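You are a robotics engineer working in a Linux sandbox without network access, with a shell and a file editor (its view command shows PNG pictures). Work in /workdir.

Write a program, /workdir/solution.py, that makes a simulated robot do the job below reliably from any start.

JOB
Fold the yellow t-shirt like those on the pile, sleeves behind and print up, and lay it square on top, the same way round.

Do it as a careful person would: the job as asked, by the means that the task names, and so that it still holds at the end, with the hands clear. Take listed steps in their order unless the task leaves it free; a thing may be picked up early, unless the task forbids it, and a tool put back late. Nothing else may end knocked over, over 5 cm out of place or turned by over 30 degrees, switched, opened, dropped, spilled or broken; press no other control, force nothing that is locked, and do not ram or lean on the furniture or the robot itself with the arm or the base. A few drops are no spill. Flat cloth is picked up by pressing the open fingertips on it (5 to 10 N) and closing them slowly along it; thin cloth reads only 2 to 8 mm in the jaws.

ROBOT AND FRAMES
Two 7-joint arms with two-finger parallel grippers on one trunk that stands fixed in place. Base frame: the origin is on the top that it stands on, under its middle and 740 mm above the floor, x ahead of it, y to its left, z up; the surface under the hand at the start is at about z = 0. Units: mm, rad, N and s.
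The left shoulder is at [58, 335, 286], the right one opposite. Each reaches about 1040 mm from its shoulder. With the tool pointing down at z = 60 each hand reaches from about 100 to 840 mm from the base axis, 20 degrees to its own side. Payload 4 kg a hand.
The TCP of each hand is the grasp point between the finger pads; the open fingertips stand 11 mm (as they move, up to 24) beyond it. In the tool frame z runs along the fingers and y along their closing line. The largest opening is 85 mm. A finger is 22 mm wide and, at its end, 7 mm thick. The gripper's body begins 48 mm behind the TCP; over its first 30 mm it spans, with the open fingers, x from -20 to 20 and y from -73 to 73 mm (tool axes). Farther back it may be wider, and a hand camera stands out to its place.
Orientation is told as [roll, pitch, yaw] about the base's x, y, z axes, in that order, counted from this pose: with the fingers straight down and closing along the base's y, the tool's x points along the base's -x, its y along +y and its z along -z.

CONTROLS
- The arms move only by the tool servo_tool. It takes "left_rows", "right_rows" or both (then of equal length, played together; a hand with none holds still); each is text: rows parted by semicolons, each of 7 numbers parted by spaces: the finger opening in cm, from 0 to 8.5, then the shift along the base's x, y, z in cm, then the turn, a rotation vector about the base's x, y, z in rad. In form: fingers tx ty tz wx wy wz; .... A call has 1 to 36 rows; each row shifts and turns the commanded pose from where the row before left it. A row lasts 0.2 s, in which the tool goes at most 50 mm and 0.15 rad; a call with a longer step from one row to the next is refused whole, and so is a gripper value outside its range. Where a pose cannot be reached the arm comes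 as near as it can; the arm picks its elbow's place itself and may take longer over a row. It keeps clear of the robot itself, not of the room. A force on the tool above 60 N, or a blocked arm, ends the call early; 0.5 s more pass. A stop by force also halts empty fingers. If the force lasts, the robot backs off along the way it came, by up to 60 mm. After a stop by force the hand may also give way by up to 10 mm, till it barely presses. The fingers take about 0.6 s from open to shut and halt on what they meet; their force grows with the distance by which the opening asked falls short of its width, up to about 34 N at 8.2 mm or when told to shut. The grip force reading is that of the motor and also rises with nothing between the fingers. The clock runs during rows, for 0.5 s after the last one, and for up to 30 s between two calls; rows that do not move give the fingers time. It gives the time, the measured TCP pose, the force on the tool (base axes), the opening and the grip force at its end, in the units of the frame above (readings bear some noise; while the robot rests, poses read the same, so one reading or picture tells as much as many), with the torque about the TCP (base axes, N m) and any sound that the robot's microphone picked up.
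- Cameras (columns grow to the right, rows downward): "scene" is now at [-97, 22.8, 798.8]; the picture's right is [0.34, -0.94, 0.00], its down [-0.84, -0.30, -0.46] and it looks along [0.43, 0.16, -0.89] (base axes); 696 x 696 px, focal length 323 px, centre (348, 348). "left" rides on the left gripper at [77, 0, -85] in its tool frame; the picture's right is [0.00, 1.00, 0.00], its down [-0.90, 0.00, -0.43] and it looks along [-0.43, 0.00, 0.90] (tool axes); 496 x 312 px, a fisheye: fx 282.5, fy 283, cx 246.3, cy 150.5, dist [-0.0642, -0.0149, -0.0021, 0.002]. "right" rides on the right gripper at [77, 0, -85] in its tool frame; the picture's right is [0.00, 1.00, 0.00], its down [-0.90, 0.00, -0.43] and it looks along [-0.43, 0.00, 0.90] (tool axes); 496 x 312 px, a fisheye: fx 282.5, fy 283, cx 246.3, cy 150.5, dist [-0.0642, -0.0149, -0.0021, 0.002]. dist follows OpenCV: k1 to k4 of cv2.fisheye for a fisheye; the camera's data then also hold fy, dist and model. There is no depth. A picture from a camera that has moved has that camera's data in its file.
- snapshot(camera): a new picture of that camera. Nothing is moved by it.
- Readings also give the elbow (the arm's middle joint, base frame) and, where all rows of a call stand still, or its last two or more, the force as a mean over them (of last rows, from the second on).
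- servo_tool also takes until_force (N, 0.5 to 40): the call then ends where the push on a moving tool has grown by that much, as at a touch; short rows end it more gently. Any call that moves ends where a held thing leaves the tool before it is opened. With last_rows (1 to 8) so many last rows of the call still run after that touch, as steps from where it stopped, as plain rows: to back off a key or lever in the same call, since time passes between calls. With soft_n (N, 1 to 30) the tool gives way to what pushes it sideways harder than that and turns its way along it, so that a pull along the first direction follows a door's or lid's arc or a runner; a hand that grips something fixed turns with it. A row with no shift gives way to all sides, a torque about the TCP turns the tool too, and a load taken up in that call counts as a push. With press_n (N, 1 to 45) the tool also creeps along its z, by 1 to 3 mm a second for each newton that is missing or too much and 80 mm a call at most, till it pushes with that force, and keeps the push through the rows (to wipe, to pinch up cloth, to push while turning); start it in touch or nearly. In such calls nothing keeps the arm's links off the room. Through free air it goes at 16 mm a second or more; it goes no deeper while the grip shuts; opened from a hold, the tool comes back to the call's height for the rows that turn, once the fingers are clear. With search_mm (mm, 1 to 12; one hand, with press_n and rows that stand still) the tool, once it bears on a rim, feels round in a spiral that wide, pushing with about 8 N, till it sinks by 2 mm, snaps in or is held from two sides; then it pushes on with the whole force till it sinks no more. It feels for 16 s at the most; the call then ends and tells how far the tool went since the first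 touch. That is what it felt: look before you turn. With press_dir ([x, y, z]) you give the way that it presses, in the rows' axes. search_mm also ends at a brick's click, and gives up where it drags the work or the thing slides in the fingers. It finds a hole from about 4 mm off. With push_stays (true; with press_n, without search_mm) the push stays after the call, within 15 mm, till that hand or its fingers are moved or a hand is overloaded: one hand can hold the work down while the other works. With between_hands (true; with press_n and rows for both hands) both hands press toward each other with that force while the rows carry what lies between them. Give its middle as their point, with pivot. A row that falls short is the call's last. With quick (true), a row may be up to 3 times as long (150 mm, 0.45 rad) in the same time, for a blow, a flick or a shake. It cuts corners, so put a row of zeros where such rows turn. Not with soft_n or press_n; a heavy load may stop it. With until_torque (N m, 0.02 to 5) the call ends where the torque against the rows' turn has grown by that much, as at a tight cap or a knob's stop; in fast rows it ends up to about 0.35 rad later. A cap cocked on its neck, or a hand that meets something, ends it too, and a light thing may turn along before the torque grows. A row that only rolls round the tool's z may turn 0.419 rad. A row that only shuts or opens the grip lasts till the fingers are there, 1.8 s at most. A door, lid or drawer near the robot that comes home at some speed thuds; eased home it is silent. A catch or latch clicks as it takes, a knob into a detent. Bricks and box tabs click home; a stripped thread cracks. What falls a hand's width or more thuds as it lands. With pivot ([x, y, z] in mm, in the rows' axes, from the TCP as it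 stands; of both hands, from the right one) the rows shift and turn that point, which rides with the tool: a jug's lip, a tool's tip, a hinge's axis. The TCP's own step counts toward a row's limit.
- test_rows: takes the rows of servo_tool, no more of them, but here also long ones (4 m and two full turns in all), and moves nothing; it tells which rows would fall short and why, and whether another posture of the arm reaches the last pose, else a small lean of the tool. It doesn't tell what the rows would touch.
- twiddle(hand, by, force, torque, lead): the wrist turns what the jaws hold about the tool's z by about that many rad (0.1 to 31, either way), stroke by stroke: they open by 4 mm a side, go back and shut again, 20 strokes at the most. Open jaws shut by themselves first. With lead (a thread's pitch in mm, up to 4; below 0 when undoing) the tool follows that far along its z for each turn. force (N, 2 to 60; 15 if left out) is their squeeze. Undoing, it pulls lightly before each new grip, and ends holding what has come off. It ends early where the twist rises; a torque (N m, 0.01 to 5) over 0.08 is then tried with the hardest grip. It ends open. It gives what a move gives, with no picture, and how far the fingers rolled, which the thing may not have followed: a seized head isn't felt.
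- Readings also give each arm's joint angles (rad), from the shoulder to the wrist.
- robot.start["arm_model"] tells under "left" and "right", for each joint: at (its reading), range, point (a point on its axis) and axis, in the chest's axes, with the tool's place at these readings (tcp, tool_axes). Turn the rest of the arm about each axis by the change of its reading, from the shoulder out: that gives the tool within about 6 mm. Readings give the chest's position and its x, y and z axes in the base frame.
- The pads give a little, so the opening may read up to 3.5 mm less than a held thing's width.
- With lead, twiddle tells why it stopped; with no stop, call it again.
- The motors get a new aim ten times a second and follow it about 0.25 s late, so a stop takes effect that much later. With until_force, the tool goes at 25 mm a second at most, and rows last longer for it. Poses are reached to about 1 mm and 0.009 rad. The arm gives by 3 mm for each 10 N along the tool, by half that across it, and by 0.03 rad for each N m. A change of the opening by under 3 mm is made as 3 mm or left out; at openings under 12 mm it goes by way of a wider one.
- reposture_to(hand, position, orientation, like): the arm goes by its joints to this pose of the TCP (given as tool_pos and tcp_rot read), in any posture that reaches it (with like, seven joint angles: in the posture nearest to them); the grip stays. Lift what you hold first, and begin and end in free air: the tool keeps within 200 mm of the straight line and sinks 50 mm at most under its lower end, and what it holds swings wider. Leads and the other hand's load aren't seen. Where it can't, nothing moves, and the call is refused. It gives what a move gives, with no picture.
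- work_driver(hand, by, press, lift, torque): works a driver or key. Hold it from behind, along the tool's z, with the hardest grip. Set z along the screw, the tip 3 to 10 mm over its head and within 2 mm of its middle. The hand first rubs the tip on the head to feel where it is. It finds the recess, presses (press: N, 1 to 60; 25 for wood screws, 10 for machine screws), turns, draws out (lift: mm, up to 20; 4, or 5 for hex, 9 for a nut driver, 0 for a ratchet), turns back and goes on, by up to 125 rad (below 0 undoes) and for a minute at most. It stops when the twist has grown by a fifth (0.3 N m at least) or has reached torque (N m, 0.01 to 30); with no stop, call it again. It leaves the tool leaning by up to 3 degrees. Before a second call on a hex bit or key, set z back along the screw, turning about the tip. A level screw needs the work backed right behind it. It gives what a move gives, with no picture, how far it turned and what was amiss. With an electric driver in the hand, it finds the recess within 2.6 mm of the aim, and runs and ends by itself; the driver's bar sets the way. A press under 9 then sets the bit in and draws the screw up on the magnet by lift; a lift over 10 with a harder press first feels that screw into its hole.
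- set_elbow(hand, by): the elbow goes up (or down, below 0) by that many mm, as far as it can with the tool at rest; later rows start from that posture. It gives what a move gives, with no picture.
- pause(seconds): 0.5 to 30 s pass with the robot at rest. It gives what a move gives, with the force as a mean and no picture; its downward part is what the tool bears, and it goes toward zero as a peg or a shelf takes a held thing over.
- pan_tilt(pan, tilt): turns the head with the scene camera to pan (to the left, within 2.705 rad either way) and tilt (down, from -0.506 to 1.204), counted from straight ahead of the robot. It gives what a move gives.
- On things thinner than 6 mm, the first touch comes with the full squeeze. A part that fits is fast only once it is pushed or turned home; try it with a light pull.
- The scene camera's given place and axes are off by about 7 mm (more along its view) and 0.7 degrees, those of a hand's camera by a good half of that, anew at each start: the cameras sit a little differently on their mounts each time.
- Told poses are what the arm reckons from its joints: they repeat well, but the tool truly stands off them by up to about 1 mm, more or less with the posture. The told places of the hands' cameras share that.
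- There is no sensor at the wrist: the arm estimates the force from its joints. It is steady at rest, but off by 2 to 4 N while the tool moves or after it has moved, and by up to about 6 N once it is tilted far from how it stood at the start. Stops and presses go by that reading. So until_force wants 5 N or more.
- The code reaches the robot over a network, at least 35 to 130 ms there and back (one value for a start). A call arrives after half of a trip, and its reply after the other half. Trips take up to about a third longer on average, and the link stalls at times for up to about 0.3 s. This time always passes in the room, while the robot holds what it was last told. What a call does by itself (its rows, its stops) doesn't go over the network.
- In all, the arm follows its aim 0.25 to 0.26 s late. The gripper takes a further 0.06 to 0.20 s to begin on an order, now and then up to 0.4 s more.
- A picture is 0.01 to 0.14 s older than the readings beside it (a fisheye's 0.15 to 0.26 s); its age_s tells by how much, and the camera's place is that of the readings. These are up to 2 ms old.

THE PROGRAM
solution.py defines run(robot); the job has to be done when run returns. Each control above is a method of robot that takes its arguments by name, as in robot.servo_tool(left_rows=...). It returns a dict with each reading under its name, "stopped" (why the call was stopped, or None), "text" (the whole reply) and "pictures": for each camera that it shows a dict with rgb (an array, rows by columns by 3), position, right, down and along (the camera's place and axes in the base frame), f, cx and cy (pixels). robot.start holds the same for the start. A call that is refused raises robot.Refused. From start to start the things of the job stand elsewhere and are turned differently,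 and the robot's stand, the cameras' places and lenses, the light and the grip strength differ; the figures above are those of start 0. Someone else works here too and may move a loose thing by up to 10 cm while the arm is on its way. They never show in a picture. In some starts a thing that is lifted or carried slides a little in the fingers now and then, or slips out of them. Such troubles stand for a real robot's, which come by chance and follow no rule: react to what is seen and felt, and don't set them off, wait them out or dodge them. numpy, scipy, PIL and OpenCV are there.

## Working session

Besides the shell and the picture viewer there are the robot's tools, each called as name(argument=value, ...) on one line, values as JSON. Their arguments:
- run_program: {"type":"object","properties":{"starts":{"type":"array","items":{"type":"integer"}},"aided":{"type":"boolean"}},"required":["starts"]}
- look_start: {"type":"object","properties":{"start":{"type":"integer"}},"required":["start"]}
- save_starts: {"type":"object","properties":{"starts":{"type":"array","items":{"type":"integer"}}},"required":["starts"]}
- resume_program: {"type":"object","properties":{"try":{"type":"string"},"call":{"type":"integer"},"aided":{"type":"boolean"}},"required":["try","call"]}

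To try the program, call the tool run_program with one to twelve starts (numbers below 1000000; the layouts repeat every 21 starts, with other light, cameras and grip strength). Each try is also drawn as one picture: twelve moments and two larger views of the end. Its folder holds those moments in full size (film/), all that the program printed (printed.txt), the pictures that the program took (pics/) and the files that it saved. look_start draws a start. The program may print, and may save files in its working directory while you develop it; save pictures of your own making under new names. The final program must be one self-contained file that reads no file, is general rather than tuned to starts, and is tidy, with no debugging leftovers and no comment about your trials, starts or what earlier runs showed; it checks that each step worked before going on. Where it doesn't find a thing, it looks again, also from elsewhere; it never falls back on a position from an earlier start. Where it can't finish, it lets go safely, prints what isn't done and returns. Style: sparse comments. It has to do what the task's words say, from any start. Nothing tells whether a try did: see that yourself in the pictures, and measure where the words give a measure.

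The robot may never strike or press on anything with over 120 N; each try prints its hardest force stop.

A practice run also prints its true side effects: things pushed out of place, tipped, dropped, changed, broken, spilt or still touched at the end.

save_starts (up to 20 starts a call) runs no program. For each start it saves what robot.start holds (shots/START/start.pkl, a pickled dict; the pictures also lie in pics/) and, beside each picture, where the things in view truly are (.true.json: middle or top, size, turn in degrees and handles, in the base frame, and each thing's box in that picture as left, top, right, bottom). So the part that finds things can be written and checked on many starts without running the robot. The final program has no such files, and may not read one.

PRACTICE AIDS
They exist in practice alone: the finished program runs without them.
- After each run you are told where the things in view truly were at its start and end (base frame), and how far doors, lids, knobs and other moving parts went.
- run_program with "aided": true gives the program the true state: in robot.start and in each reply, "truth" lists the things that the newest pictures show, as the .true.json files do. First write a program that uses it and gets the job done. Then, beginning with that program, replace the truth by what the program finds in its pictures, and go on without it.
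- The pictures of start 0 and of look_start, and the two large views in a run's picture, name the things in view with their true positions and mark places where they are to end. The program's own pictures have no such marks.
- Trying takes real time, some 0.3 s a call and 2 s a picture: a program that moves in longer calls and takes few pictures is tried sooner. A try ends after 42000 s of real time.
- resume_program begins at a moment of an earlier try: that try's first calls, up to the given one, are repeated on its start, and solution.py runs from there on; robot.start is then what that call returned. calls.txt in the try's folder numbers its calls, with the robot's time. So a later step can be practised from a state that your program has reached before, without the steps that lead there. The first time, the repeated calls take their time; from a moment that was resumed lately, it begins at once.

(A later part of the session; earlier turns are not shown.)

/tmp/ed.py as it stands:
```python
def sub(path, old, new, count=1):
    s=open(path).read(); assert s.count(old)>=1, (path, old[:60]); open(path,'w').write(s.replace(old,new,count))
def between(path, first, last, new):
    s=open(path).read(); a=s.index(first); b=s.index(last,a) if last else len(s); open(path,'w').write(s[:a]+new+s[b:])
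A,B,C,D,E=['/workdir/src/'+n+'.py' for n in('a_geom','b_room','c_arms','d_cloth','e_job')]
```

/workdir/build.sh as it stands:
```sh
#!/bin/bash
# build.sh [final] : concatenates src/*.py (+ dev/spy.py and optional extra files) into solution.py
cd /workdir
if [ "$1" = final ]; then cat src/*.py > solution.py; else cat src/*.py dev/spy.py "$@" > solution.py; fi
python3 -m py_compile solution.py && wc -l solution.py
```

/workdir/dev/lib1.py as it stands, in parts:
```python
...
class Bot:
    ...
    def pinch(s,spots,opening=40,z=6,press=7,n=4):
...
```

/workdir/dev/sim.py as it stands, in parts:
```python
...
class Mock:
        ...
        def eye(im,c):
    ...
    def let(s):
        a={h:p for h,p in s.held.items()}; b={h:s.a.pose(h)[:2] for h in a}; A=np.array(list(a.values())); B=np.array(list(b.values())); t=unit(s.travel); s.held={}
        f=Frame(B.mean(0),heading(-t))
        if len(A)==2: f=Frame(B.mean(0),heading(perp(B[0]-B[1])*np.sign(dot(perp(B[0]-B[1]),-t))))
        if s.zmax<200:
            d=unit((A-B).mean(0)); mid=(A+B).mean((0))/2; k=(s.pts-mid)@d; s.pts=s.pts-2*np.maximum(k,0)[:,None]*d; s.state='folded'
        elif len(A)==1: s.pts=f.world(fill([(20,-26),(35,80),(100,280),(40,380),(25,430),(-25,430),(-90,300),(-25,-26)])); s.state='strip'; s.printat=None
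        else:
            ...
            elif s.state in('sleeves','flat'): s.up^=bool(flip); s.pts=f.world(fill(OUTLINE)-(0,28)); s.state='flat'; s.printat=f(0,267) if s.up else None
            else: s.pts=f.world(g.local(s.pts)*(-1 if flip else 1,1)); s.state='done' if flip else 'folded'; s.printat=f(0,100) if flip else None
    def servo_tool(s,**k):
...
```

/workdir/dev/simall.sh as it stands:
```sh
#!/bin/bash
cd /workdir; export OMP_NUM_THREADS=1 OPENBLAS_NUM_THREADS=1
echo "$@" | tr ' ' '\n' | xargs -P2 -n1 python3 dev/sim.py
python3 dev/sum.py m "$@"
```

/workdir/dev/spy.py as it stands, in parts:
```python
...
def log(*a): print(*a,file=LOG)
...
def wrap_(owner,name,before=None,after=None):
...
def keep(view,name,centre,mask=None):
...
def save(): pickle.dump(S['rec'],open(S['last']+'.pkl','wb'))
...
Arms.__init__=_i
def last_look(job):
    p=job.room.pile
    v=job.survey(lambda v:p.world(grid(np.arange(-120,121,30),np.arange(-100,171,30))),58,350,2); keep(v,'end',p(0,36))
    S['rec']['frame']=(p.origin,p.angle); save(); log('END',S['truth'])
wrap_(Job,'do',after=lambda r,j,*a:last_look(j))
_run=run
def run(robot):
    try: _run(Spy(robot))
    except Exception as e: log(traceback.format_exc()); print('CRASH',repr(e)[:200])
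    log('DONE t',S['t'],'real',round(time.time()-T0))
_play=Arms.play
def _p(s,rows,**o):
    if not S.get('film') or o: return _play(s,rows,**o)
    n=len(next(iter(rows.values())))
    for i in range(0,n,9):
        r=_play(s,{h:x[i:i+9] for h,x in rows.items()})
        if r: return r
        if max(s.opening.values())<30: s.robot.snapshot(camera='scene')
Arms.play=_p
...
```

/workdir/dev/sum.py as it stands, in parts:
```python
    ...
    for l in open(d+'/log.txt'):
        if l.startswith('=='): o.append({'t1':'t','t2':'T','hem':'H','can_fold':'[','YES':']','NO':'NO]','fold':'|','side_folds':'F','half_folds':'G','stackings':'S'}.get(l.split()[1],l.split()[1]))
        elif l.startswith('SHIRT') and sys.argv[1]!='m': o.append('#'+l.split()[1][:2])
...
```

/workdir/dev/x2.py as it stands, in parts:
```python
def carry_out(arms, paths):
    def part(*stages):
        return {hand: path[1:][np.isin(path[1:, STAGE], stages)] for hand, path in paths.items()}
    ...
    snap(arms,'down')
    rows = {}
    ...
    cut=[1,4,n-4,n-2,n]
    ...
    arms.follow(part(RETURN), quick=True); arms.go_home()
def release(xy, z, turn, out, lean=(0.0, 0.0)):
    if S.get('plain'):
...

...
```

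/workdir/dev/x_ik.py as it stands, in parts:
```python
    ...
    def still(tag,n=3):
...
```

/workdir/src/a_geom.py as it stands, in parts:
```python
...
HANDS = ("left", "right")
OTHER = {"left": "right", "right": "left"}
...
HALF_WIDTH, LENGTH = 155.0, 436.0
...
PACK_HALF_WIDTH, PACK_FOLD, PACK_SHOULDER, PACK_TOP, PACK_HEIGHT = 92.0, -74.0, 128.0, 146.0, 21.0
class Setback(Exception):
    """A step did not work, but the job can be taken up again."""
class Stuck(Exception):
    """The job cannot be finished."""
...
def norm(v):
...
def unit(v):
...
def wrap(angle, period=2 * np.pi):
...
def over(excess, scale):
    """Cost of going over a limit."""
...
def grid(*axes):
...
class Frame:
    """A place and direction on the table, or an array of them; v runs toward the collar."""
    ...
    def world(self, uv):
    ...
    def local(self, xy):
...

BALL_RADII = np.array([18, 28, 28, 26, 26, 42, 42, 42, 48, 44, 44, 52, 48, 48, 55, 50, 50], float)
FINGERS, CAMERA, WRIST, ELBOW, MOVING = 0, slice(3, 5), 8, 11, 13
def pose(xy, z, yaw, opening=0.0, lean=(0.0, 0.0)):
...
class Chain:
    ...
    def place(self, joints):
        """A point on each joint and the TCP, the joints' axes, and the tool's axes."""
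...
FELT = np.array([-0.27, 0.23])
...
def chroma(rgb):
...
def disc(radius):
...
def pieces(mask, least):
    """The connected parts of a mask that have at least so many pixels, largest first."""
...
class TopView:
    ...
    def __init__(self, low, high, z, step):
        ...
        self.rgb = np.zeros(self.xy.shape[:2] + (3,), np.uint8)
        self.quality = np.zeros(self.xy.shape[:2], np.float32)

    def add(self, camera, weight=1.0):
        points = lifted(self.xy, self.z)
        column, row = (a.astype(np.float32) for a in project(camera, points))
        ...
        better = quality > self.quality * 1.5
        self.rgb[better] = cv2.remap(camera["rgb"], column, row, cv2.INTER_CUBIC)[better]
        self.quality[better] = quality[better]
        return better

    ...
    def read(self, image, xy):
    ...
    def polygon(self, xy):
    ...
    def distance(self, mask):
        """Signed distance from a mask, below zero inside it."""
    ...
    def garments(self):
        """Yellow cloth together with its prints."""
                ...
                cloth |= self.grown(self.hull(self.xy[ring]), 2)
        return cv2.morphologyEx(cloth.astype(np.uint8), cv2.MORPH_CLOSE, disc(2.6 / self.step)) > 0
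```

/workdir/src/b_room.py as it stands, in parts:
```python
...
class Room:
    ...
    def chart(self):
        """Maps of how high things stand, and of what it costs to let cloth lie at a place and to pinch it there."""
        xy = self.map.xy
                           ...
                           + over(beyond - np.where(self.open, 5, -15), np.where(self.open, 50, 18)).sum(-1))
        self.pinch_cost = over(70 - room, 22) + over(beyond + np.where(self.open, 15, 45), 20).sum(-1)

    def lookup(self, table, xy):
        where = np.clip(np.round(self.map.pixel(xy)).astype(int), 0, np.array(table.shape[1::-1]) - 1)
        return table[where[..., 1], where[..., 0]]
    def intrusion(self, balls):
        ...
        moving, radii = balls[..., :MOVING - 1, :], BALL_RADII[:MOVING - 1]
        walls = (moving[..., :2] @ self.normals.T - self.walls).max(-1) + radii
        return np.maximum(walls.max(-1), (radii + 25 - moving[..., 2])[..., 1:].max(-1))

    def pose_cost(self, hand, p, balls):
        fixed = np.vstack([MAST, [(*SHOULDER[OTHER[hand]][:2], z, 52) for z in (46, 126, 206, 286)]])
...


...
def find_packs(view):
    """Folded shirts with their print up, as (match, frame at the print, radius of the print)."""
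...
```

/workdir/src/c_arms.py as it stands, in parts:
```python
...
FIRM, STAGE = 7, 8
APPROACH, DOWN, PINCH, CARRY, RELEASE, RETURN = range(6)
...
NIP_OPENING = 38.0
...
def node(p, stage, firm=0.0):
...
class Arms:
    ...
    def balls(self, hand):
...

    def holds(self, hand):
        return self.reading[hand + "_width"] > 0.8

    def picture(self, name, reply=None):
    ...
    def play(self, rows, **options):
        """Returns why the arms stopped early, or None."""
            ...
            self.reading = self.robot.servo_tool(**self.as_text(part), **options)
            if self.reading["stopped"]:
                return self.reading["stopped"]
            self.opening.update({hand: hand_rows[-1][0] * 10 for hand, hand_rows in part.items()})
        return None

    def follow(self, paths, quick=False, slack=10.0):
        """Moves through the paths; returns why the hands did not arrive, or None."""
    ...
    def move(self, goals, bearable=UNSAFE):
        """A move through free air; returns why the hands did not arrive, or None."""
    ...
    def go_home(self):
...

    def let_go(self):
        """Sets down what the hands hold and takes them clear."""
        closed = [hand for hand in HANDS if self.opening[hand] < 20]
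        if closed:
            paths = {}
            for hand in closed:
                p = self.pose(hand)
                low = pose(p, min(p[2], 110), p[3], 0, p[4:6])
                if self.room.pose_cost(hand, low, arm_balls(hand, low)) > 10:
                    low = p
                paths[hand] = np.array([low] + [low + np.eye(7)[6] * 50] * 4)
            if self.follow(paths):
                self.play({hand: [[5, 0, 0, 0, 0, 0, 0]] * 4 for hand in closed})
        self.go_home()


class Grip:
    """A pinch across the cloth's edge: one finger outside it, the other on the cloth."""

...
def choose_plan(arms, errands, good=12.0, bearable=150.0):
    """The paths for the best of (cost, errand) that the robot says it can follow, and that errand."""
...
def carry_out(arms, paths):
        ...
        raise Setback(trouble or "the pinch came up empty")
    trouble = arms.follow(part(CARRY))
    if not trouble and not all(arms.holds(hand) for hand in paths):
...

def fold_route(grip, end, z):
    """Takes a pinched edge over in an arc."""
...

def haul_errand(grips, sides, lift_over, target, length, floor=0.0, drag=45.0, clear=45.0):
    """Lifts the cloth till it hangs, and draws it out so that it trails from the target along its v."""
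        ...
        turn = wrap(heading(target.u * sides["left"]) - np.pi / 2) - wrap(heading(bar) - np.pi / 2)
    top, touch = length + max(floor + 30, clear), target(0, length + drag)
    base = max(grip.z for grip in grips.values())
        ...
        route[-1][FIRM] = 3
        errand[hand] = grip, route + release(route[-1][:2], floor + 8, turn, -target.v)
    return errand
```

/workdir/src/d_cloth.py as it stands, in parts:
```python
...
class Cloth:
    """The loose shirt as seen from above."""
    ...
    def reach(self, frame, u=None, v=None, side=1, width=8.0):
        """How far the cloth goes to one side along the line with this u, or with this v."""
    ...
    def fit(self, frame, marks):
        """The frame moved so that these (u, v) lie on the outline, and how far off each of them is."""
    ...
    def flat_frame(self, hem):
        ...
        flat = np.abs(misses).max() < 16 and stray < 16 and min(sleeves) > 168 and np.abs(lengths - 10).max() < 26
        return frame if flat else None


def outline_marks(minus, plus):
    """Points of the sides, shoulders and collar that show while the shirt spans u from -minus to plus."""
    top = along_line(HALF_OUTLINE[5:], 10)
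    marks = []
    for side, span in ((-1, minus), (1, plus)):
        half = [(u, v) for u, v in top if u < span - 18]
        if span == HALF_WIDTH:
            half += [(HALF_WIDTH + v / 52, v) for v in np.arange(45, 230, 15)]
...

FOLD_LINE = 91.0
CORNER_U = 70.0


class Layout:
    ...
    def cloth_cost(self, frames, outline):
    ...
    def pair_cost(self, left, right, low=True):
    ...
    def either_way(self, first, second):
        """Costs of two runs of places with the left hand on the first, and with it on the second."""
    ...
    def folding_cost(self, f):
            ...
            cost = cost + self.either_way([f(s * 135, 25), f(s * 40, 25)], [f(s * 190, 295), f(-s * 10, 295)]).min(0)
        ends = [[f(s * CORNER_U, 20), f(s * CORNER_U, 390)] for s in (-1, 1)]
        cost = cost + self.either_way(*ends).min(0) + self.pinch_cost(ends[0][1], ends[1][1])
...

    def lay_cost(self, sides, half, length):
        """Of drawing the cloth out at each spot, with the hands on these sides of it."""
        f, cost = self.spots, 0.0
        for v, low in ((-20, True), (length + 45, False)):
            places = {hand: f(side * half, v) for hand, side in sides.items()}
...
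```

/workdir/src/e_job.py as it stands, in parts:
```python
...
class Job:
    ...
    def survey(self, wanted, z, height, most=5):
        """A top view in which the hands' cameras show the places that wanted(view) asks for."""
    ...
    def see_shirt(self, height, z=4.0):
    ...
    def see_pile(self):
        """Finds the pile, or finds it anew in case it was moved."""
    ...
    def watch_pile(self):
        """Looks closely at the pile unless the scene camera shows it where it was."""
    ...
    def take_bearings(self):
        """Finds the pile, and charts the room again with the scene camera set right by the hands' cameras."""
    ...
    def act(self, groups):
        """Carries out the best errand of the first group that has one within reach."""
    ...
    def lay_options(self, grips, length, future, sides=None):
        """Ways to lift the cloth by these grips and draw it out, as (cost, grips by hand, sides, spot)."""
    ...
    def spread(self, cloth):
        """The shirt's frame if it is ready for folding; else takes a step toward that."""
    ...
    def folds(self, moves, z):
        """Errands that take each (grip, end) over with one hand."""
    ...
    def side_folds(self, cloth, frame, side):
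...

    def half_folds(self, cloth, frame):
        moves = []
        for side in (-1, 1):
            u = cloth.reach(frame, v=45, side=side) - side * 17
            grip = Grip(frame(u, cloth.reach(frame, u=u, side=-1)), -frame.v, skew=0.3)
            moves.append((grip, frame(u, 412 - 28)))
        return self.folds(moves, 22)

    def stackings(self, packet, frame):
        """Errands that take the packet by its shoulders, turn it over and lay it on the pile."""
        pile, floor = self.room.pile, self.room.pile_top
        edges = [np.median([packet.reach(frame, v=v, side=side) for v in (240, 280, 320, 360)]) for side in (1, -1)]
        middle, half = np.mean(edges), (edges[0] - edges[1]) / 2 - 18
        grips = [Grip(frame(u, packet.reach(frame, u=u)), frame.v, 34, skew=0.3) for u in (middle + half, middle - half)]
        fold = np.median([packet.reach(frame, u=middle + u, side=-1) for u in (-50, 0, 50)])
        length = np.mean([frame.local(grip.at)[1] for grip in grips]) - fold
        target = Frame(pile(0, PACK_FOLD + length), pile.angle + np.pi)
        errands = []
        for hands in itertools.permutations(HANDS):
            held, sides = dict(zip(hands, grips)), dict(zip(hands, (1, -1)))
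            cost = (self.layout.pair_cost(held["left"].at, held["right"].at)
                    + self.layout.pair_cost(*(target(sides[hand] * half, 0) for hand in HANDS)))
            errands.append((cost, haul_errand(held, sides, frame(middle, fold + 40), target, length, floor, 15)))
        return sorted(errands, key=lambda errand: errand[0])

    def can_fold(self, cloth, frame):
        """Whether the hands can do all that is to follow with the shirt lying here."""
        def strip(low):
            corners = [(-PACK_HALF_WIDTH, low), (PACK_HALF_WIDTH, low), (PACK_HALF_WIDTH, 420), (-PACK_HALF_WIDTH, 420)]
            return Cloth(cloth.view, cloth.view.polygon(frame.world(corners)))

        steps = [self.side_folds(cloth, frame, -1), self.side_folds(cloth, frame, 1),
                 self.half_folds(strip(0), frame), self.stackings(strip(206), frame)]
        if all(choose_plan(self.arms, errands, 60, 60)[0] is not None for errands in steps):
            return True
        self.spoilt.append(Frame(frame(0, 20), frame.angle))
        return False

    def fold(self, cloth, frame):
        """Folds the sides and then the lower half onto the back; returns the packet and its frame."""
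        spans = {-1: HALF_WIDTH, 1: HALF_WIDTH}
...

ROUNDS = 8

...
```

View /workdir/v/a.png

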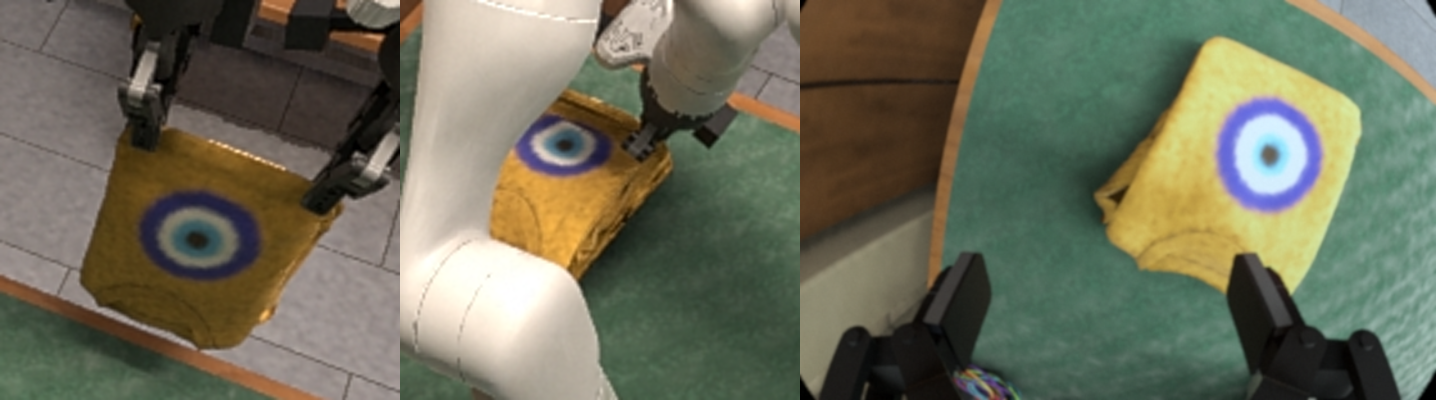

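```bash
cd /workdir && cat > /tmp/e1.py <<'EOF'
exec(open('/tmp/ed.py').read())
sub(A,"42, 48, 44, 44, 52, 48, 48, 55, 50, 50], float)","42, 48, 44, 46, 68, 52, 52, 62, 50, 50], float)")
sub(A,"""        self.quality = np.zeros(self.xy.shape[:2], np.float32)

""","""        self.quality = np.zeros(self.xy.shape[:2], np.float32)
        self.bare = np.zeros(self.xy.shape[:2], bool)

""")
sub(A,"""        self.rgb[better] = cv2.remap(camera["rgb"], column, row, cv2.INTER_CUBIC)[better]
        self.quality[better] = quality[better]
""","""        rgb = cv2.remap(camera["rgb"], column, row, cv2.INTER_CUBIC)
        self.rgb[better], self.quality[better] = rgb[better], quality[better]
        self.bare |= (quality > 0.2) & (chroma(cv2.blur(rgb, (3, 3)))[0] < FELT[0] / 2)
""")
sub(A,"""        return cv2.morphologyEx(cloth.astype(np.uint8), cv2.MORPH_CLOSE, disc(2.6 / self.step)) > 0
""","""        return cv2.morphologyEx(cloth.astype(np.uint8), cv2.MORPH_CLOSE, disc(2.6 / self.step)) > 0

    def footprint(self, place):
        \"\"\"The garments at this place, less their flanks, which some picture shows to be felt.\"\"\"
        solid = cv2.morphologyEx((self.garments() & ~self.bare).astype(np.uint8), cv2.MORPH_OPEN, disc(3 / self.step))
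        near = norm(self.xy - place) < 80
        return ndimage.binary_fill_holes(sum((part for part in pieces(solid, 500) if part[near].any()), near))
""")
sub(B,"""        walls = (moving[..., :2] @ self.normals.T - self.walls).max(-1) + radii
""","""        walls = (moving[..., :2] @ self.normals.T - self.walls).max(-1) + radii + 20 * (np.arange(MOVING - 1) == ELBOW)
""")
sub(B,"""    def pose_cost(self""","""    def widen_margin(self, balls):
        \"\"\"Takes the wall nearest to a blocked arm to be nearer still.\"\"\"
        depth = (balls[:MOVING, :2] @ self.normals.T - self.walls + BALL_RADII[:MOVING, None]).max(0)
        if depth.max() > -60:
            self.walls[depth.argmax()] += min(depth.max(), 0) - 15

    def pose_cost(self""")
sub(B,"""        self.pinch_cost = over(70 - room, 22) + over(beyond + np.where(self.open, 15, 45), 20).sum(-1)
""","""        self.pinch_cost = over(70 - room, 22) + over(beyond + np.where(self.open, 15, 45), 20).sum(-1)
        self.fall_cost = over(beyond[..., self.walls - self.edges > 60] + 110, 45).sum(-1)
        self.heap_cost = self.fall_cost + over(170 - room, 35) + over(beyond.max(-1) + 150, 35) + over(200 - xy[..., 0], 40)
""")
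sub(B,'''"""Maps of how high things stand, and of what it costs to let cloth lie at a place and to pinch it there."""''','''"""Maps of how high things stand, and of what it costs to lay, pinch, carry and heap cloth at a place."""''')
sub(C,"""            if self.reading["stopped"]:
                return""","""            if self.reading["stopped"]:
                for hand in rows:
                    if f"{hand} hand" in self.reading["stopped"] and "something outside" in self.reading["stopped"]:
                        self.room.widen_margin(self.balls(hand))
                return""")
sub(C,'''    def holds(self, hand):
        return self.reading[hand + "_width"] > 0.8
''','''    def holds(self, hand, least=0.8):
        return self.opening[hand] < 20 and self.reading[hand + "_width"] > least
''')
between(C,"    def let_go(self):","class Grip:",'''    def let_go(self):
        """Sets down what the hands hold, well within the table, and takes them clear."""
        holding = [hand for hand in HANDS if self.holds(hand)]
        if holding and self.pose(holding[0])[2] > 130:
            if len(holding) == 1:
                self.move({OTHER[holding[0]]: self.home[OTHER[holding[0]]]})
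            middle, xy = np.mean([self.pose(hand)[:2] for hand in holding], 0), self.room.map.xy
            cost = self.room.heap_cost + (norm(xy - middle) / 200) ** 2
            shift = np.r_[xy.reshape(-1, 2)[cost.argmin()] - middle, np.zeros(5)]
            self.move({hand: self.pose(hand) + shift for hand in holding})
            self.move({hand: pose(self.pose(hand), 110, self.pose(hand)[3], 0, self.pose(hand)[4:6]) for hand in holding})
        closed = [hand for hand in HANDS if self.opening[hand] < 20]
        if closed:
            self.play({hand: [[5, 0, 0, 0, 0, 0, 0]] * 4 for hand in closed})
        self.go_home()


''')
between(C,"def carry_out(","    trouble = arms.follow(part(CARRY))",'''def pinch(arms, open_at, shut_at):
    """Presses the open fingers down and shuts them, the inner one staying in place; a hand that gets too little goes deeper."""
    hands, opening = list(open_at), NIP_OPENING
    for _ in range(3):
        rows = {}
        for hand in hands:
            shift = unit(shut_at[hand][:2] - open_at[hand][:2]) * opening / 120
            rows[hand] = [[opening / 10, 0, 0, 0, 0, 0, 0]] * 4
            rows[hand] += [[opening / 60 * left, *shift, 0, 0, 0, 0] for left in range(5, -1, -1)]
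        trouble = arms.play(rows, press_n=10, press_dir=[0, 0, -1])
        hands = [hand for hand in hands if not arms.holds(hand, 1.85)]
        if trouble or not hands or opening > NIP_OPENING + 15:
            break
        opening, again = opening + 10, {}
        for hand in hands:
            deeper = open_at[hand][:7].copy()
            deeper[:2] += unit(shut_at[hand][:2] - deeper[:2]) * (opening - NIP_OPENING) * 0.4
            again[hand] = np.array([arms.pose(hand) + np.eye(7)[2] * 8, deeper + np.eye(7)[2] * 25, deeper])
            again[hand][:, 6] = 25, opening, opening
        arms.follow(again, slack=14)
    if trouble or not all(arms.holds(hand) for hand in open_at):
        raise Setback(trouble or "the pinch came up empty")


def carry_out(arms, paths):
    """Pinches the cloth, takes it along the paths and lets go of it."""
    def part(*stages):
        return {hand: path[1:][np.isin(path[1:, STAGE], stages)] for hand, path in paths.items()}

    trouble = arms.follow(part(APPROACH), quick=True) or arms.follow(part(DOWN), slack=14)
    if trouble:
        raise Setback(trouble)
    pinch(arms, *({hand: path[-1] for hand, path in part(stage).items()} for stage in (DOWN, PINCH)))
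''')
between(C,"def release(","def fold_route",'''def release(xy, z, turn, out, lean=(0.0, 0.0), stroke=36.0):
    """Opens the jaws and strokes the pinched edge down flat on the way out."""
    return [node(pose(xy + out * 6, z + 2, turn, 24, lean), RELEASE, 3),
            node(pose(xy + out * 12, z + 3, turn, 24, lean), RELEASE, 3),
            node(pose(xy + out * stroke, z + 10, turn, 24, lean), RELEASE, 1),
            node(pose(xy + out * stroke, z + 90, turn, 24), RELEASE)]


''')
sub(C,"floor=0.0, drag=45.0, clear=45.0):","floor=0.0, drag=45.0, stroke=36.0):")
sub(C,"length + max(floor + 30, clear)","length + max(floor + 35, 45)")
sub(C,"floor + 8, turn, -target.v)","floor + 8, turn, -target.v, stroke=stroke)")

sub(D,"""        return frame if flat else None
""","""        return frame if flat else None

    def sides(self, frame, heights):
        \"\"\"The u of the outline at these v, for the lower side and for the upper one.\"\"\"
        return np.array([[self.reach(frame, v=v, side=side) for v in heights] for side in (-1, 1)])

    def ends(self, frame, middle=0.0):
        \"\"\"The v of the outline near the middle, for the lower end and for the upper one.\"\"\"
        return np.array([[self.reach(frame, u=middle + u, side=side) for u in (-50, 0, 50)] for side in (-1, 1)])
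""")
sub(D,"FOLD_LINE = 91.0\nCORNER_U = 70.0\n","FOLD_LINE, HEM_GOAL, CORNER_U = 94.0, 408.0, 68.0\nHALF_FOLD = 227.0\n")
between(D,"        ends = [[f(s * CORNER_U","    def lay_cost",'''        cost = cost + self.either_way(*[[f(s * CORNER_U, 20), f(s * CORNER_U, HEM_GOAL)] for s in (-1, 1)]).min(0)
        there = self.either_way(*[[self.room.pile(s * CORNER_U, v) for v in (-60, 140)] for s in (1, -1)])
        here = self.either_way(*[[f(s * CORNER_U, HALF_FOLD + 20)] for s in (-1, 1)])
        return cost + np.minimum(*(2 * a + b for a, b in zip(here, there - there.min())))

''')
sub(D,"""        f, cost = self.spots, 0.0
        for v, low""","""        f = self.spots
        cost = self.room.lookup(self.room.fall_cost, f(0, length + 45)) * (1.0 if len(sides) == 1 else 0.15)
        for v, low""")

between(E,"    def half_folds(","ROUNDS =",'''    def half_folds(self, cloth, frame):
        moves = []
        for side in (-1, 1):
            u = cloth.reach(frame, v=45, side=side) - side * 20
            grip = Grip(frame(u, cloth.reach(frame, u=u, side=-1)), -frame.v, skew=0.3)
            moves.append((grip, frame(u, HEM_GOAL)))
        return self.folds(moves, 16)

    def stackings(self, packet, frame):
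        """Errands that take the packet by its fold, turn it over and draw it onto the pile."""
        pile, floor = self.room.pile, self.room.pile_top
        low, high = np.median(packet.sides(frame, (265, 285, 305)), 1)
        middle, half = (low + high) / 2, (high - low) / 2 - 22
        fold = np.median(packet.ends(frame, middle)[0])
        grips = [Grip(frame(u, packet.reach(frame, u=u, side=-1)), -frame.v, skew=0.3) for u in (middle - half, middle + half)]
        length = LENGTH - fold + 16
        target = Frame(pile(0, (PACK_FOLD + PACK_TOP - length) / 2 + 24), pile.angle)
        errands = []
        for hands in itertools.permutations(HANDS):
            held, sides = dict(zip(hands, grips)), dict(zip(hands, (1, -1)))
            cost = (self.layout.pair_cost(held["left"].at, held["right"].at)
                    + self.layout.pair_cost(*(target(sides[hand] * half, 0) for hand in HANDS)))
            errands.append((cost, haul_errand(held, sides, frame(middle, 390), target, length - 18, floor, 14, 26)))
        return sorted(errands, key=lambda errand: errand[0])

    def can_fold(self, cloth, frame):
        """Whether the hands can do all that is to follow with the shirt lying here."""
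        def strip(low):
            corners = [(-PACK_HALF_WIDTH, low), (PACK_HALF_WIDTH, low), (PACK_HALF_WIDTH, 420), (-PACK_HALF_WIDTH, 420)]
            return Cloth(cloth.view, cloth.view.polygon(frame.world(corners)))

        steps = [self.side_folds(cloth, frame, -1), self.side_folds(cloth, frame, 1),
                 self.half_folds(strip(0), frame), self.stackings(strip(HALF_FOLD), frame)]
        if all(choose_plan(self.arms, errands, 60, 90)[0] is not None for errands in steps):
            return True
        self.spoilt.append(Frame(frame(0, 20), frame.angle))
        return False

    def fold(self, cloth, frame):
        """Folds the sides and then the lower half onto the back; returns the packet and its frame."""
        spans = {-1: HALF_WIDTH, 1: HALF_WIDTH}
        for side in (-1, 1):
            self.act([self.side_folds(cloth, frame, side)])
            spans[side] = PACK_HALF_WIDTH
            cloth = self.see_shirt(450)
            frame, _ = cloth.fit(frame, outline_marks(spans[-1], spans[1]))
            crease = side * cloth.sides(frame, range(40, 390, 40))[int(side > 0)]
            if np.abs(crease - PACK_HALF_WIDTH).max() > 20:
                raise Setback("a side did not fold straight")
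        self.act([self.half_folds(cloth, frame)])
        packet = self.see_shirt(400, 10)
        if np.abs(packet.ends(frame)[0] - HALF_FOLD).max() > 22:
            raise Setback("the lower half did not fold straight")
        return packet, frame

    # ------------------------------------------------------------ stacking

    def faults(self, before):
        """By how much the shirt on the pile is out of place and how far any of it sticks out, and its frame."""
        pile = self.room.pile
        around = pile.world(grid(np.arange(-120, 121, 30), np.arange(-100, 171, 30)))
        view = self.survey(lambda _: around, self.room.pile_top + 14, 380, 3)
        packs = [pack for pack in find_packs(view) if norm(pack[1].origin - pile.origin) < 120]
        if not packs:
            return np.inf, np.inf, None
        own = packs[0][1]
        rim = Cloth(view, view.footprint(own.origin)).rim
        uv = own.local(rim[before.read(before.distance(before.footprint(pile.origin)), rim) > 5])
        beyond = np.abs(uv - (0, 28)) - (PACK_HALF_WIDTH, 114)
        corners = own.world([(u, v) for u in (-90, 90) for v in (-86, 138)])
        astray = np.abs(np.abs(pile.local(corners) - (0, 36)) - (90, 112)).max()
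        return astray, beyond.max(initial=0), own

    def take_off(self, place):
        """Takes the shirt from the pile back to the table."""
        layout, f, pile = self.layout, self.layout.spots, self.room.pile
        future = layout.cloth_cost(f, [(35, -30), (115, 260), (70, 450), (-70, 450), (-115, 260), (-35, -30)])
        grips = [Grip(place(u, v), place.v, 0, self.room.pile_top) for u, v in ((60, 110), (-60, 110), (0, 40))]
        self.act(((cost, haul_errand(held, sides, pile(0, 36), spot, 450))
                  for cost, held, sides, spot in self.lay_options([grip], 450, future)) for grip in grips)

    def stack(self, packet, frame):
        """Lays the packet on the pile; returns whether it lies there neatly."""
        before = self.see_pile()
        if before is None:
            raise Setback("the pile is not in sight")
        self.on_pile = True
        self.act([self.stackings(packet, frame)])
        astray, sticking_out, _ = self.faults(before)
        return astray < 20 and sticking_out < 14

    def do(self):
        self.take_bearings()
        trouble = "the shirt would not lie flat"
        for self.round in range(ROUNDS):
            try:
                self.watch_pile()
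                cloth = self.see_shirt(420)
                frame = self.spread(cloth)
                if frame is not None:
                    self.stack(*self.fold(cloth, frame))
                    return
            except Setback as setback:
                trouble = str(setback)
                self.arms.let_go()
        raise Stuck(trouble)


''')
sub(E,"ROUNDS = 8","ROUNDS = 14")
# spy
P='/workdir/dev/spy.py'
between(P,"def last_look(job):","_run=run",'''def last_look(job):
    p=job.room.pile
    v=job.survey(lambda v:p.world(grid(np.arange(-120,121,30),np.arange(-100,171,30))),56,380,3); keep(v,'end',p(0,36))
    S['rec']['frame']=(p.origin,p.angle); save(); log('END',S['truth'])
wrap_(Job,'survey',after=lambda v,*a,**k:S.update(view=v))
def judged(r,job,before):
    p=job.room.pile; v=S['view']; keep(v,'end',p(0,36),v.footprint(p.origin)); S['rec']['frame']=(p.origin,p.angle); S['rec']['before']=before.xy[before.footprint(p.origin)][::1]; save()
    t=S['truth']; q=S.get('pile'); d=''
    if t and q:
        f=Frame(q['centre'][:2],np.radians(q['yaw']+90)); loc=lambda k:f.local(np.array(t[k])[...,:2]).round().astype(int).tolist()
        d=f"box {loc('corners')} own {loc('own_corners')} neck {loc('neck')} top {t['top_z']}"
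    log(f"== RESULT {S['last']} astray {r[0]:.0f} out {r[1]:.0f}",*([p.local(r[2].origin),round(np.degrees(wrap(r[2].angle-p.angle)),1)] if r[2] else []),d)
wrap_(Job,'faults',after=judged)
def too_long(*a):
    if time.time()-T0>LIMIT: raise Stuck('dev time limit')
LIMIT=4200
wrap_(Job,'watch_pile',before=too_long)
''')
between(P,"_play=Arms.play",None,"")
sub('/workdir/dev/sum.py',"        if l.startswith('=='):","        if l.startswith('== RESULT'): o.append(' R:'+' '.join(l.split()[2:7])+' ')\n        elif l.startswith('  [') and ' 10p ' in l and min(float(x) for x in re.findall(r' w([\\d.]+)',l))<1.85: o.append('e')\n        elif l.startswith('=='):")
sub('/workdir/dev/sim.py',"s.printat=f(0,100) if flip else None","s.printat=f(0,60) if flip else None")
EOF
python3 /tmp/e1.py && ./build.sh && timeout 570 dev/simall.sh 1 4 16 19 3 5 0 15
```

```text
1588 solution.py
1 t(0.2@-121)0 T(5.9@-106)0 H(24.9@-121)9 [FFGS1 2 2 3 ]|F1 F2 G2 S1 W[left wall -162 joint 0 clash 9] R:09_end astray 5 out 4  t 167.2 real 90
4 t(0.0@-120)0 T(3.4@-75)1 H(9.1@-135)1 [FFGS1 1 12 4 ]|F1 F0 G1 S3 W[left wall -281 joint 0 clash 11] R:09_end astray 7 out 1  t 181.3 real 54
16 t(0.3@-119)0 T(7.1@151)1 H(22.2@-119)2 [FFGS1 0 8 13 ]|F1 F0 G7 S12 W[left wall -86 joint 0 clash 13] R:09_end astray 10 out 1  t 158.1 real 79
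19 t(0.3@120)0 T(3.0@120)1 H(8.9@-135)4 W[right wall -153 joint 0 clash 10][FFGS1 0 1 4 ]|F1 F0 G1 S5 W[left wall -133 joint 0 clash 11] R:09_end astray 4 out 0  t 169.5 real 67
3 t(0.8@135)1 T(4.3@-120)2 H(12.7@-60)7 [FFGS4 0 13 11 ]|F4 F0 G9 S8 W[left wall -92 joint 0 clash 15] R:09_end astray 6 out 12  t 148.8 real 47
5 t(0.4@105)0 T(6.4@75)2 H(18.3@-30)3 [FFGS2 1 4 14 ]|F2 F1 G2 S2  R:09_end astray 7 out 3  t 159.2 real 31
0 t(0.3@120)0 T(3.3@-75)3 H(12.5@-0)3 [FFGS0 1 45 2 ]|F0 F1 G7 S3  R:09_end astray 9 out 4  t 151.3 real 54
15 t(1.6@135)2 T(4.0@75)1 H(12.9@15)1 [FFGS0 1 14 1 ]|F0 F1 G8 S1  R:09_end astray 8 out 3  t 149.5 real 59
```

run_program(starts=[22,23,25,28,30,37,40,24,26,21,33,36], aided=true)

```text
start 22: the program ran to its end; ended at 707 s after 290 calls; force stops 0; side effects: none; picture: runs/018_start22/film.png
truly, at the start (base frame, mm): yellow souvenir t-shirt middle [273.0, 201.0, 26.0], its own corners (two of the hem, then the upper outer ends) [[288.0, 189.0, 1.0], [271.0, 254.0, 1.0], [259.0, 294.0, 5.0], [317.0, 112.0, 1.0]], the middle of its top edge [303.0, 312.0, 1.0], 23% lying open; folded yellow t-shirt middle [255.0, -113.0, 31.0], turned -118.0 degrees; folded yellow t-shirt middle [248.0, -115.0, 10.0], turned -121.0 degrees; cord bracelet bundle middle [570.0, -110.0, 17.0], turned -84.0 degrees
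truly, at the end (base frame, mm): yellow souvenir t-shirt middle [247.0, -94.0, 53.0], its own corners (two of the hem, then the upper outer ends) [[383.0, -76.0, 52.0], [279.0, -258.0, 37.0], [285.0, -130.0, 47.0], [290.0, -49.0, 55.0]], the middle of its top edge [341.0, -130.0, 50.0], 30% lying open; cord bracelet bundle middle [570.0, -270.0, 17.0], turned -98.0 degrees; cord bracelet bundle middle [570.0, -110.0, 17.0], turned -84.0 degrees; folded yellow t-shirt middle [255.0, -113.0, 31.0], turned -118.0 degrees; folded yellow t-shirt middle [248.0, -115.0, 10.0], turned -121.0 degrees

start 23: the program ran to its end; ended at 696 s after 255 calls; force stops 0; side effects: none; picture: runs/018_start23/film.png
truly, at the start (base frame, mm): yellow souvenir t-shirt middle [298.0, 232.0, 26.0], its own corners (two of the hem, then the upper outer ends) [[315.0, 224.0, 1.0], [288.0, 285.0, 1.0], [270.0, 323.0, 5.0], [356.0, 152.0, 1.0]], the middle of its top edge [311.0, 346.0, 1.0], 24% lying open; folded yellow t-shirt middle [245.0, -82.0, 31.0], turned -70.0 degrees; folded yellow t-shirt middle [247.0, -88.0, 10.0], turned -73.0 degrees; cord bracelet bundle middle [570.0, -110.0, 17.0], turned -84.0 degrees
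truly, at the end (base frame, mm): yellow souvenir t-shirt middle [264.0, 294.0, 6.0], its own corners (two of the hem, then the upper outer ends) [[427.0, 365.0, 2.0], [216.0, 548.0, 10.0], [414.0, 257.0, 8.0], [295.0, 79.0, 4.0]], the middle of its top edge [180.0, 134.0, 7.0], 57% lying open; cord bracelet bundle middle [570.0, -270.0, 17.0], turned -98.0 degrees; cord bracelet bundle middle [570.0, -110.0, 17.0], turned -84.0 degrees; folded yellow t-shirt middle [245.0, -82.0, 31.0], turned -70.0 degrees; folded yellow t-shirt middle [247.0, -88.0, 10.0], turned -73.0 degrees
The shirt is not folded and on the pile: the pinch came up empty

start 25: the program ran to its end; ended at 719 s after 315 calls; force stops 0; side effects: none; picture: runs/018_start25/film.png
truly, at the start (base frame, mm): yellow souvenir t-shirt middle [229.0, 63.0, 26.0], its own corners (two of the hem, then the upper outer ends) [[248.0, 59.0, 1.0], [206.0, 111.0, 1.0], [180.0, 144.0, 5.0], [305.0, -1.0, 1.0]], the middle of its top edge [213.0, 177.0, 1.0], 24% lying open; folded yellow t-shirt middle [258.0, -252.0, 31.0], turned -88.0 degrees; cord bracelet bundle middle [570.0, -310.0, 17.0], turned -84.0 degrees; folded yellow t-shirt middle [257.0, -260.0, 10.0], turned -91.0 degrees
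truly, at the end (base frame, mm): yellow souvenir t-shirt middle [336.0, 141.0, 12.0], its own corners (two of the hem, then the upper outer ends) [[553.0, 121.0, 9.0], [443.0, -21.0, 16.0], [233.0, 209.0, 4.0], [296.0, -15.0, 8.0]], the middle of its top edge [175.0, 216.0, 2.0], 47% lying open; cord bracelet bundle middle [570.0, -470.0, 17.0], turned -98.0 degrees; cord bracelet bundle middle [570.0, -310.0, 17.0], turned -84.0 degrees; folded yellow t-shirt middle [258.0, -252.0, 31.0], turned -88.0 degrees; folded yellow t-shirt middle [257.0, -260.0, 10.0], turned -91.0 degrees
The shirt is not folded and on the pile: a side did not fold straight

start 28: the program ran to its end; ended at 590 s after 243 calls; force stops 0; side effects: none; picture: runs/018_start28/film.png
truly, at the start (base frame, mm): yellow souvenir t-shirt middle [268.0, 259.0, 26.0], its own corners (two of the hem, then the upper outer ends) [[284.0, 249.0, 1.0], [262.0, 312.0, 1.0], [248.0, 352.0, 5.0], [318.0, 173.0, 1.0]], the middle of its top edge [291.0, 371.0, 1.0], 24% lying open; folded yellow t-shirt middle [249.0, -75.0, 31.0], turned -108.0 degrees; folded yellow t-shirt middle [245.0, -81.0, 10.0], turned -110.0 degrees; cord bracelet bundle middle [570.0, -110.0, 17.0], turned -84.0 degrees
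truly, at the end (base frame, mm): yellow souvenir t-shirt middle [377.0, 228.0, 8.0], its own corners (two of the hem, then the upper outer ends) [[328.0, 464.0, 4.0], [547.0, 401.0, 3.0], [505.0, 76.0, 1.0], [234.0, 125.0, 23.0]], the middle of its top edge [343.0, 91.0, 4.0], 77% lying open; cord bracelet bundle middle [570.0, -270.0, 17.0], turned -98.0 degrees; cord bracelet bundle middle [570.0, -110.0, 17.0], turned -84.0 degrees; folded yellow t-shirt middle [249.0, -75.0, 31.0], turned -108.0 degrees; folded yellow t-shirt middle [245.0, -81.0, 10.0], turned -110.0 degrees
The shirt is not folded and on the pile: the pinch came up empty

start 30: the program ran to its end; ended at 690 s after 255 calls; force stops 0; side effects: none; picture: runs/018_start30/film.png
truly, at the start (base frame, mm): yellow souvenir t-shirt middle [283.0, 100.0, 26.0], its own corners (two of the hem, then the upper outer ends) [[302.0, 97.0, 1.0], [257.0, 146.0, 1.0], [228.0, 177.0, 5.0], [363.0, 41.0, 1.0]], the middle of its top edge [260.0, 212.0, 1.0], 24% lying open; folded yellow t-shirt middle [255.0, -142.0, 31.0], turned -107.0 degrees; folded yellow t-shirt middle [250.0, -150.0, 10.0], turned -109.0 degrees; cord bracelet bundle middle [570.0, -210.0, 17.0], turned -84.0 degrees
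truly, at the end (base frame, mm): yellow souvenir t-shirt middle [342.0, 188.0, 9.0], its own corners (two of the hem, then the upper outer ends) [[432.0, 369.0, 16.0], [517.0, 330.0, 13.0], [289.0, 66.0, 18.0], [280.0, 111.0, 11.0]], the middle of its top edge [221.0, 36.0, 2.0], 57% lying open; cord bracelet bundle middle [570.0, -370.0, 17.0], turned -98.0 degrees; cord bracelet bundle middle [570.0, -210.0, 17.0], turned -84.0 degrees; folded yellow t-shirt middle [255.0, -142.0, 31.0], turned -107.0 degrees; folded yellow t-shirt middle [250.0, -150.0, 10.0], turned -109.0 degrees
The shirt is not folded and on the pile: a side did not fold straight

start 37: the program ran to its end; ended at 660 s after 240 calls; force stops 0; side effects: none; picture: runs/018_start37/film.png
truly, at the start (base frame, mm): yellow souvenir t-shirt middle [228.0, 211.0, 26.0], its own corners (two of the hem, then the upper outer ends) [[242.0, 198.0, 1.0], [233.0, 265.0, 1.0], [227.0, 306.0, 5.0], [260.0, 118.0, 1.0]], the middle of its top edge [273.0, 317.0, 1.0], 24% lying open; cord bracelet bundle middle [520.0, -160.0, 17.0], turned -84.0 degrees; folded yellow t-shirt middle [177.0, -148.0, 31.0], turned -88.0 degrees; folded yellow t-shirt middle [176.0, -156.0, 10.0], turned -91.0 degrees
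truly, at the end (base frame, mm): yellow souvenir t-shirt middle [322.0, 186.0, 9.0], its own corners (two of the hem, then the upper outer ends) [[286.0, 385.0, 5.0], [512.0, 354.0, 3.0], [225.0, 221.0, 1.0], [145.0, 86.0, 4.0]], the middle of its top edge [329.0, -13.0, 2.0], 61% lying open; cord bracelet bundle middle [520.0, -320.0, 17.0], turned -98.0 degrees; cord bracelet bundle middle [520.0, -160.0, 17.0], turned -84.0 degrees; folded yellow t-shirt middle [177.0, -148.0, 31.0], turned -88.0 degrees; folded yellow t-shirt middle [176.0, -156.0, 10.0], turned -91.0 degrees
The shirt is not folded and on the pile: a side did not fold straight

start 40: the program ran to its end; ended at 538 s after 238 calls; force stops 0; side effects: none; picture: runs/018_start40/film.png
truly, at the start (base frame, mm): yellow souvenir t-shirt middle [283.0, -197.0, 26.0], its own corners (two of the hem, then the upper outer ends) [[300.0, -204.0, 1.0], [268.0, -146.0, 1.0], [247.0, -109.0, 5.0], [347.0, -272.0, 1.0]], the middle of its top edge [285.0, -82.0, 1.0], 24% lying open; cord bracelet bundle middle [570.0, -510.0, 17.0], turned -84.0 degrees; folded yellow t-shirt middle [242.0, -519.0, 31.0], turned -117.0 degrees; cord bracelet bundle middle [570.0, -670.0, 17.0], turned -98.0 degrees; folded yellow t-shirt middle [235.0, -521.0, 10.0], turned -119.0 degrees
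truly, at the end (base frame, mm): yellow souvenir t-shirt middle [235.0, -506.0, 54.0], its own corners (two of the hem, then the upper outer ends) [[358.0, -464.0, 34.0], [262.0, -634.0, 43.0], [263.0, -571.0, 55.0], [272.0, -484.0, 49.0]], the middle of its top edge [331.0, -558.0, 43.0], 31% lying open; folded yellow t-shirt middle [242.0, -519.0, 31.0], turned -117.0 degrees; folded yellow t-shirt middle [235.0, -521.0, 10.0], turned -119.0 degrees; cord bracelet bundle middle [570.0, -510.0, 17.0], turned -84.0 degrees; cord bracelet bundle middle [570.0, -670.0, 17.0], turned -98.0 degrees

start 24: the program ran to its end; ended at 290 s after 126 calls; force stops 0; side effects: none; picture: runs/018_start24/film.png
truly, at the start (base frame, mm): yellow souvenir t-shirt middle [179.0, -191.0, 26.0], its own corners (two of the hem, then the upper outer ends) [[195.0, -181.0, 1.0], [129.0, -171.0, 1.0], [87.0, -165.0, 5.0], [278.0, -186.0, 1.0]], the middle of its top edge [89.0, -118.0, 1.0], 24% lying open; folded yellow t-shirt middle [412.0, -424.0, 31.0], turned -18.0 degrees; folded yellow t-shirt middle [421.0, -430.0, 10.0], turned -21.0 degrees; cord bracelet bundle middle [693.0, -170.0, 17.0], turned -39.0 degrees
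truly, at the end (base frame, mm): yellow souvenir t-shirt middle [415.0, -430.0, 53.0], its own corners (two of the hem, then the upper outer ends) [[349.0, -313.0, 51.0], [537.0, -401.0, 2.0], [468.0, -416.0, 68.0], [424.0, -405.0, 52.0]], the middle of its top edge [441.0, -321.0, 43.0], 34% lying open; folded yellow t-shirt middle [412.0, -424.0, 31.0], turned -18.0 degrees; folded yellow t-shirt middle [421.0, -430.0, 10.0], turned -21.0 degrees

start 26: the program ran to its end; ended at 400 s after 187 calls; force stops 0; side effects: none; picture: runs/018_start26/film.png
truly, at the start (base frame, mm): yellow souvenir t-shirt middle [182.0, -29.0, 26.0], its own corners (two of the hem, then the upper outer ends) [[166.0, -20.0, 1.0], [190.0, -82.0, 1.0], [206.0, -121.0, 5.0], [129.0, 54.0, 1.0]], the middle of its top edge [164.0, -143.0, 1.0], 24% lying open; folded yellow t-shirt middle [302.0, 247.0, 31.0], turned 99.0 degrees; folded yellow t-shirt middle [300.0, 249.0, 10.0], turned 97.0 degrees
truly, at the end (base frame, mm): yellow souvenir t-shirt middle [320.0, 256.0, 52.0], its own corners (two of the hem, then the upper outer ends) [[227.0, 145.0, 54.0], [213.0, 367.0, 2.0], [324.0, 238.0, 51.0], [304.0, 259.0, 63.0]], the middle of its top edge [207.0, 249.0, 43.0], 32% lying open; folded yellow t-shirt middle [302.0, 247.0, 31.0], turned 99.0 degrees; folded yellow t-shirt middle [300.0, 249.0, 10.0], turned 97.0 degrees

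start 21: the program ran to its end; ended at 251 s after 120 calls; force stops 0; side effects: none; picture: runs/018_start21/film.png
truly, at the start (base frame, mm): yellow souvenir t-shirt middle [248.0, 100.0, 26.0], its own corners (two of the hem, then the upper outer ends) [[232.0, 111.0, 1.0], [252.0, 47.0, 1.0], [264.0, 7.0, 5.0], [201.0, 187.0, 1.0]], the middle of its top edge [221.0, -12.0, 1.0], 24% lying open; folded yellow t-shirt middle [257.0, 441.0, 31.0], turned 99.0 degrees; folded yellow t-shirt middle [255.0, 444.0, 10.0], turned 96.0 degrees
truly, at the end (base frame, mm): yellow souvenir t-shirt middle [269.0, 448.0, 56.0], its own corners (two of the hem, then the upper outer ends) [[185.0, 388.0, 46.0], [189.0, 518.0, 55.0], [237.0, 427.0, 51.0], [230.0, 471.0, 70.0]], the middle of its top edge [158.0, 448.0, 43.0], 29% lying open; folded yellow t-shirt middle [257.0, 441.0, 31.0], turned 99.0 degrees; folded yellow t-shirt middle [255.0, 444.0, 10.0], turned 96.0 degrees

start 33: the program ran to its end; ended at 731 s after 312 calls; force stops 0; side effects: none; picture: runs/018_start33/film.png
truly, at the start (base frame, mm): yellow souvenir t-shirt middle [139.0, 125.0, 26.0], its own corners (two of the hem, then the upper outer ends) [[121.0, 131.0, 1.0], [157.0, 74.0, 1.0], [180.0, 39.0, 5.0], [71.0, 196.0, 1.0]], the middle of its top edge [143.0, 10.0, 1.0], 24% lying open; folded yellow t-shirt middle [305.0, 405.0, 31.0], turned 89.0 degrees; folded yellow t-shirt middle [307.0, 415.0, 10.0], turned 86.0 degrees
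truly, at the end (base frame, mm): yellow souvenir t-shirt middle [318.0, 407.0, 54.0], its own corners (two of the hem, then the upper outer ends) [[215.0, 319.0, 53.0], [220.0, 511.0, 39.0], [298.0, 387.0, 49.0], [296.0, 334.0, 55.0]], the middle of its top edge [211.0, 420.0, 44.0], 30% lying open; folded yellow t-shirt middle [305.0, 405.0, 31.0], turned 88.0 degrees; folded yellow t-shirt middle [307.0, 415.0, 10.0], turned 86.0 degrees

start 36: the program ran to its end; ended at 696 s after 329 calls; force stops 0; side effects: none; picture: runs/018_start36/film.png
truly, at the start (base frame, mm): yellow souvenir t-shirt middle [256.0, 249.0, 26.0], its own corners (two of the hem, then the upper outer ends) [[237.0, 252.0, 1.0], [282.0, 203.0, 1.0], [311.0, 172.0, 5.0], [176.0, 308.0, 1.0]], the middle of its top edge [280.0, 137.0, 1.0], 24% lying open; folded yellow t-shirt middle [287.0, 518.0, 31.0], turned 87.0 degrees; folded yellow t-shirt middle [289.0, 529.0, 10.0], turned 84.0 degrees
truly, at the end (base frame, mm): yellow souvenir t-shirt middle [249.0, -142.0, 13.0], its own corners (two of the hem, then the upper outer ends) [[451.0, -284.0, 11.0], [389.0, -34.0, 3.0], [145.0, -114.0, 12.0], [267.0, 23.0, 1.0]], the middle of its top edge [87.0, -168.0, 2.0], 46% lying open; folded yellow t-shirt middle [287.0, 518.0, 31.0], turned 87.0 degrees; folded yellow t-shirt middle [289.0, 529.0, 10.0], turned 84.0 degrees
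The shirt is not folded and on the pile: the pinch came up empty
```

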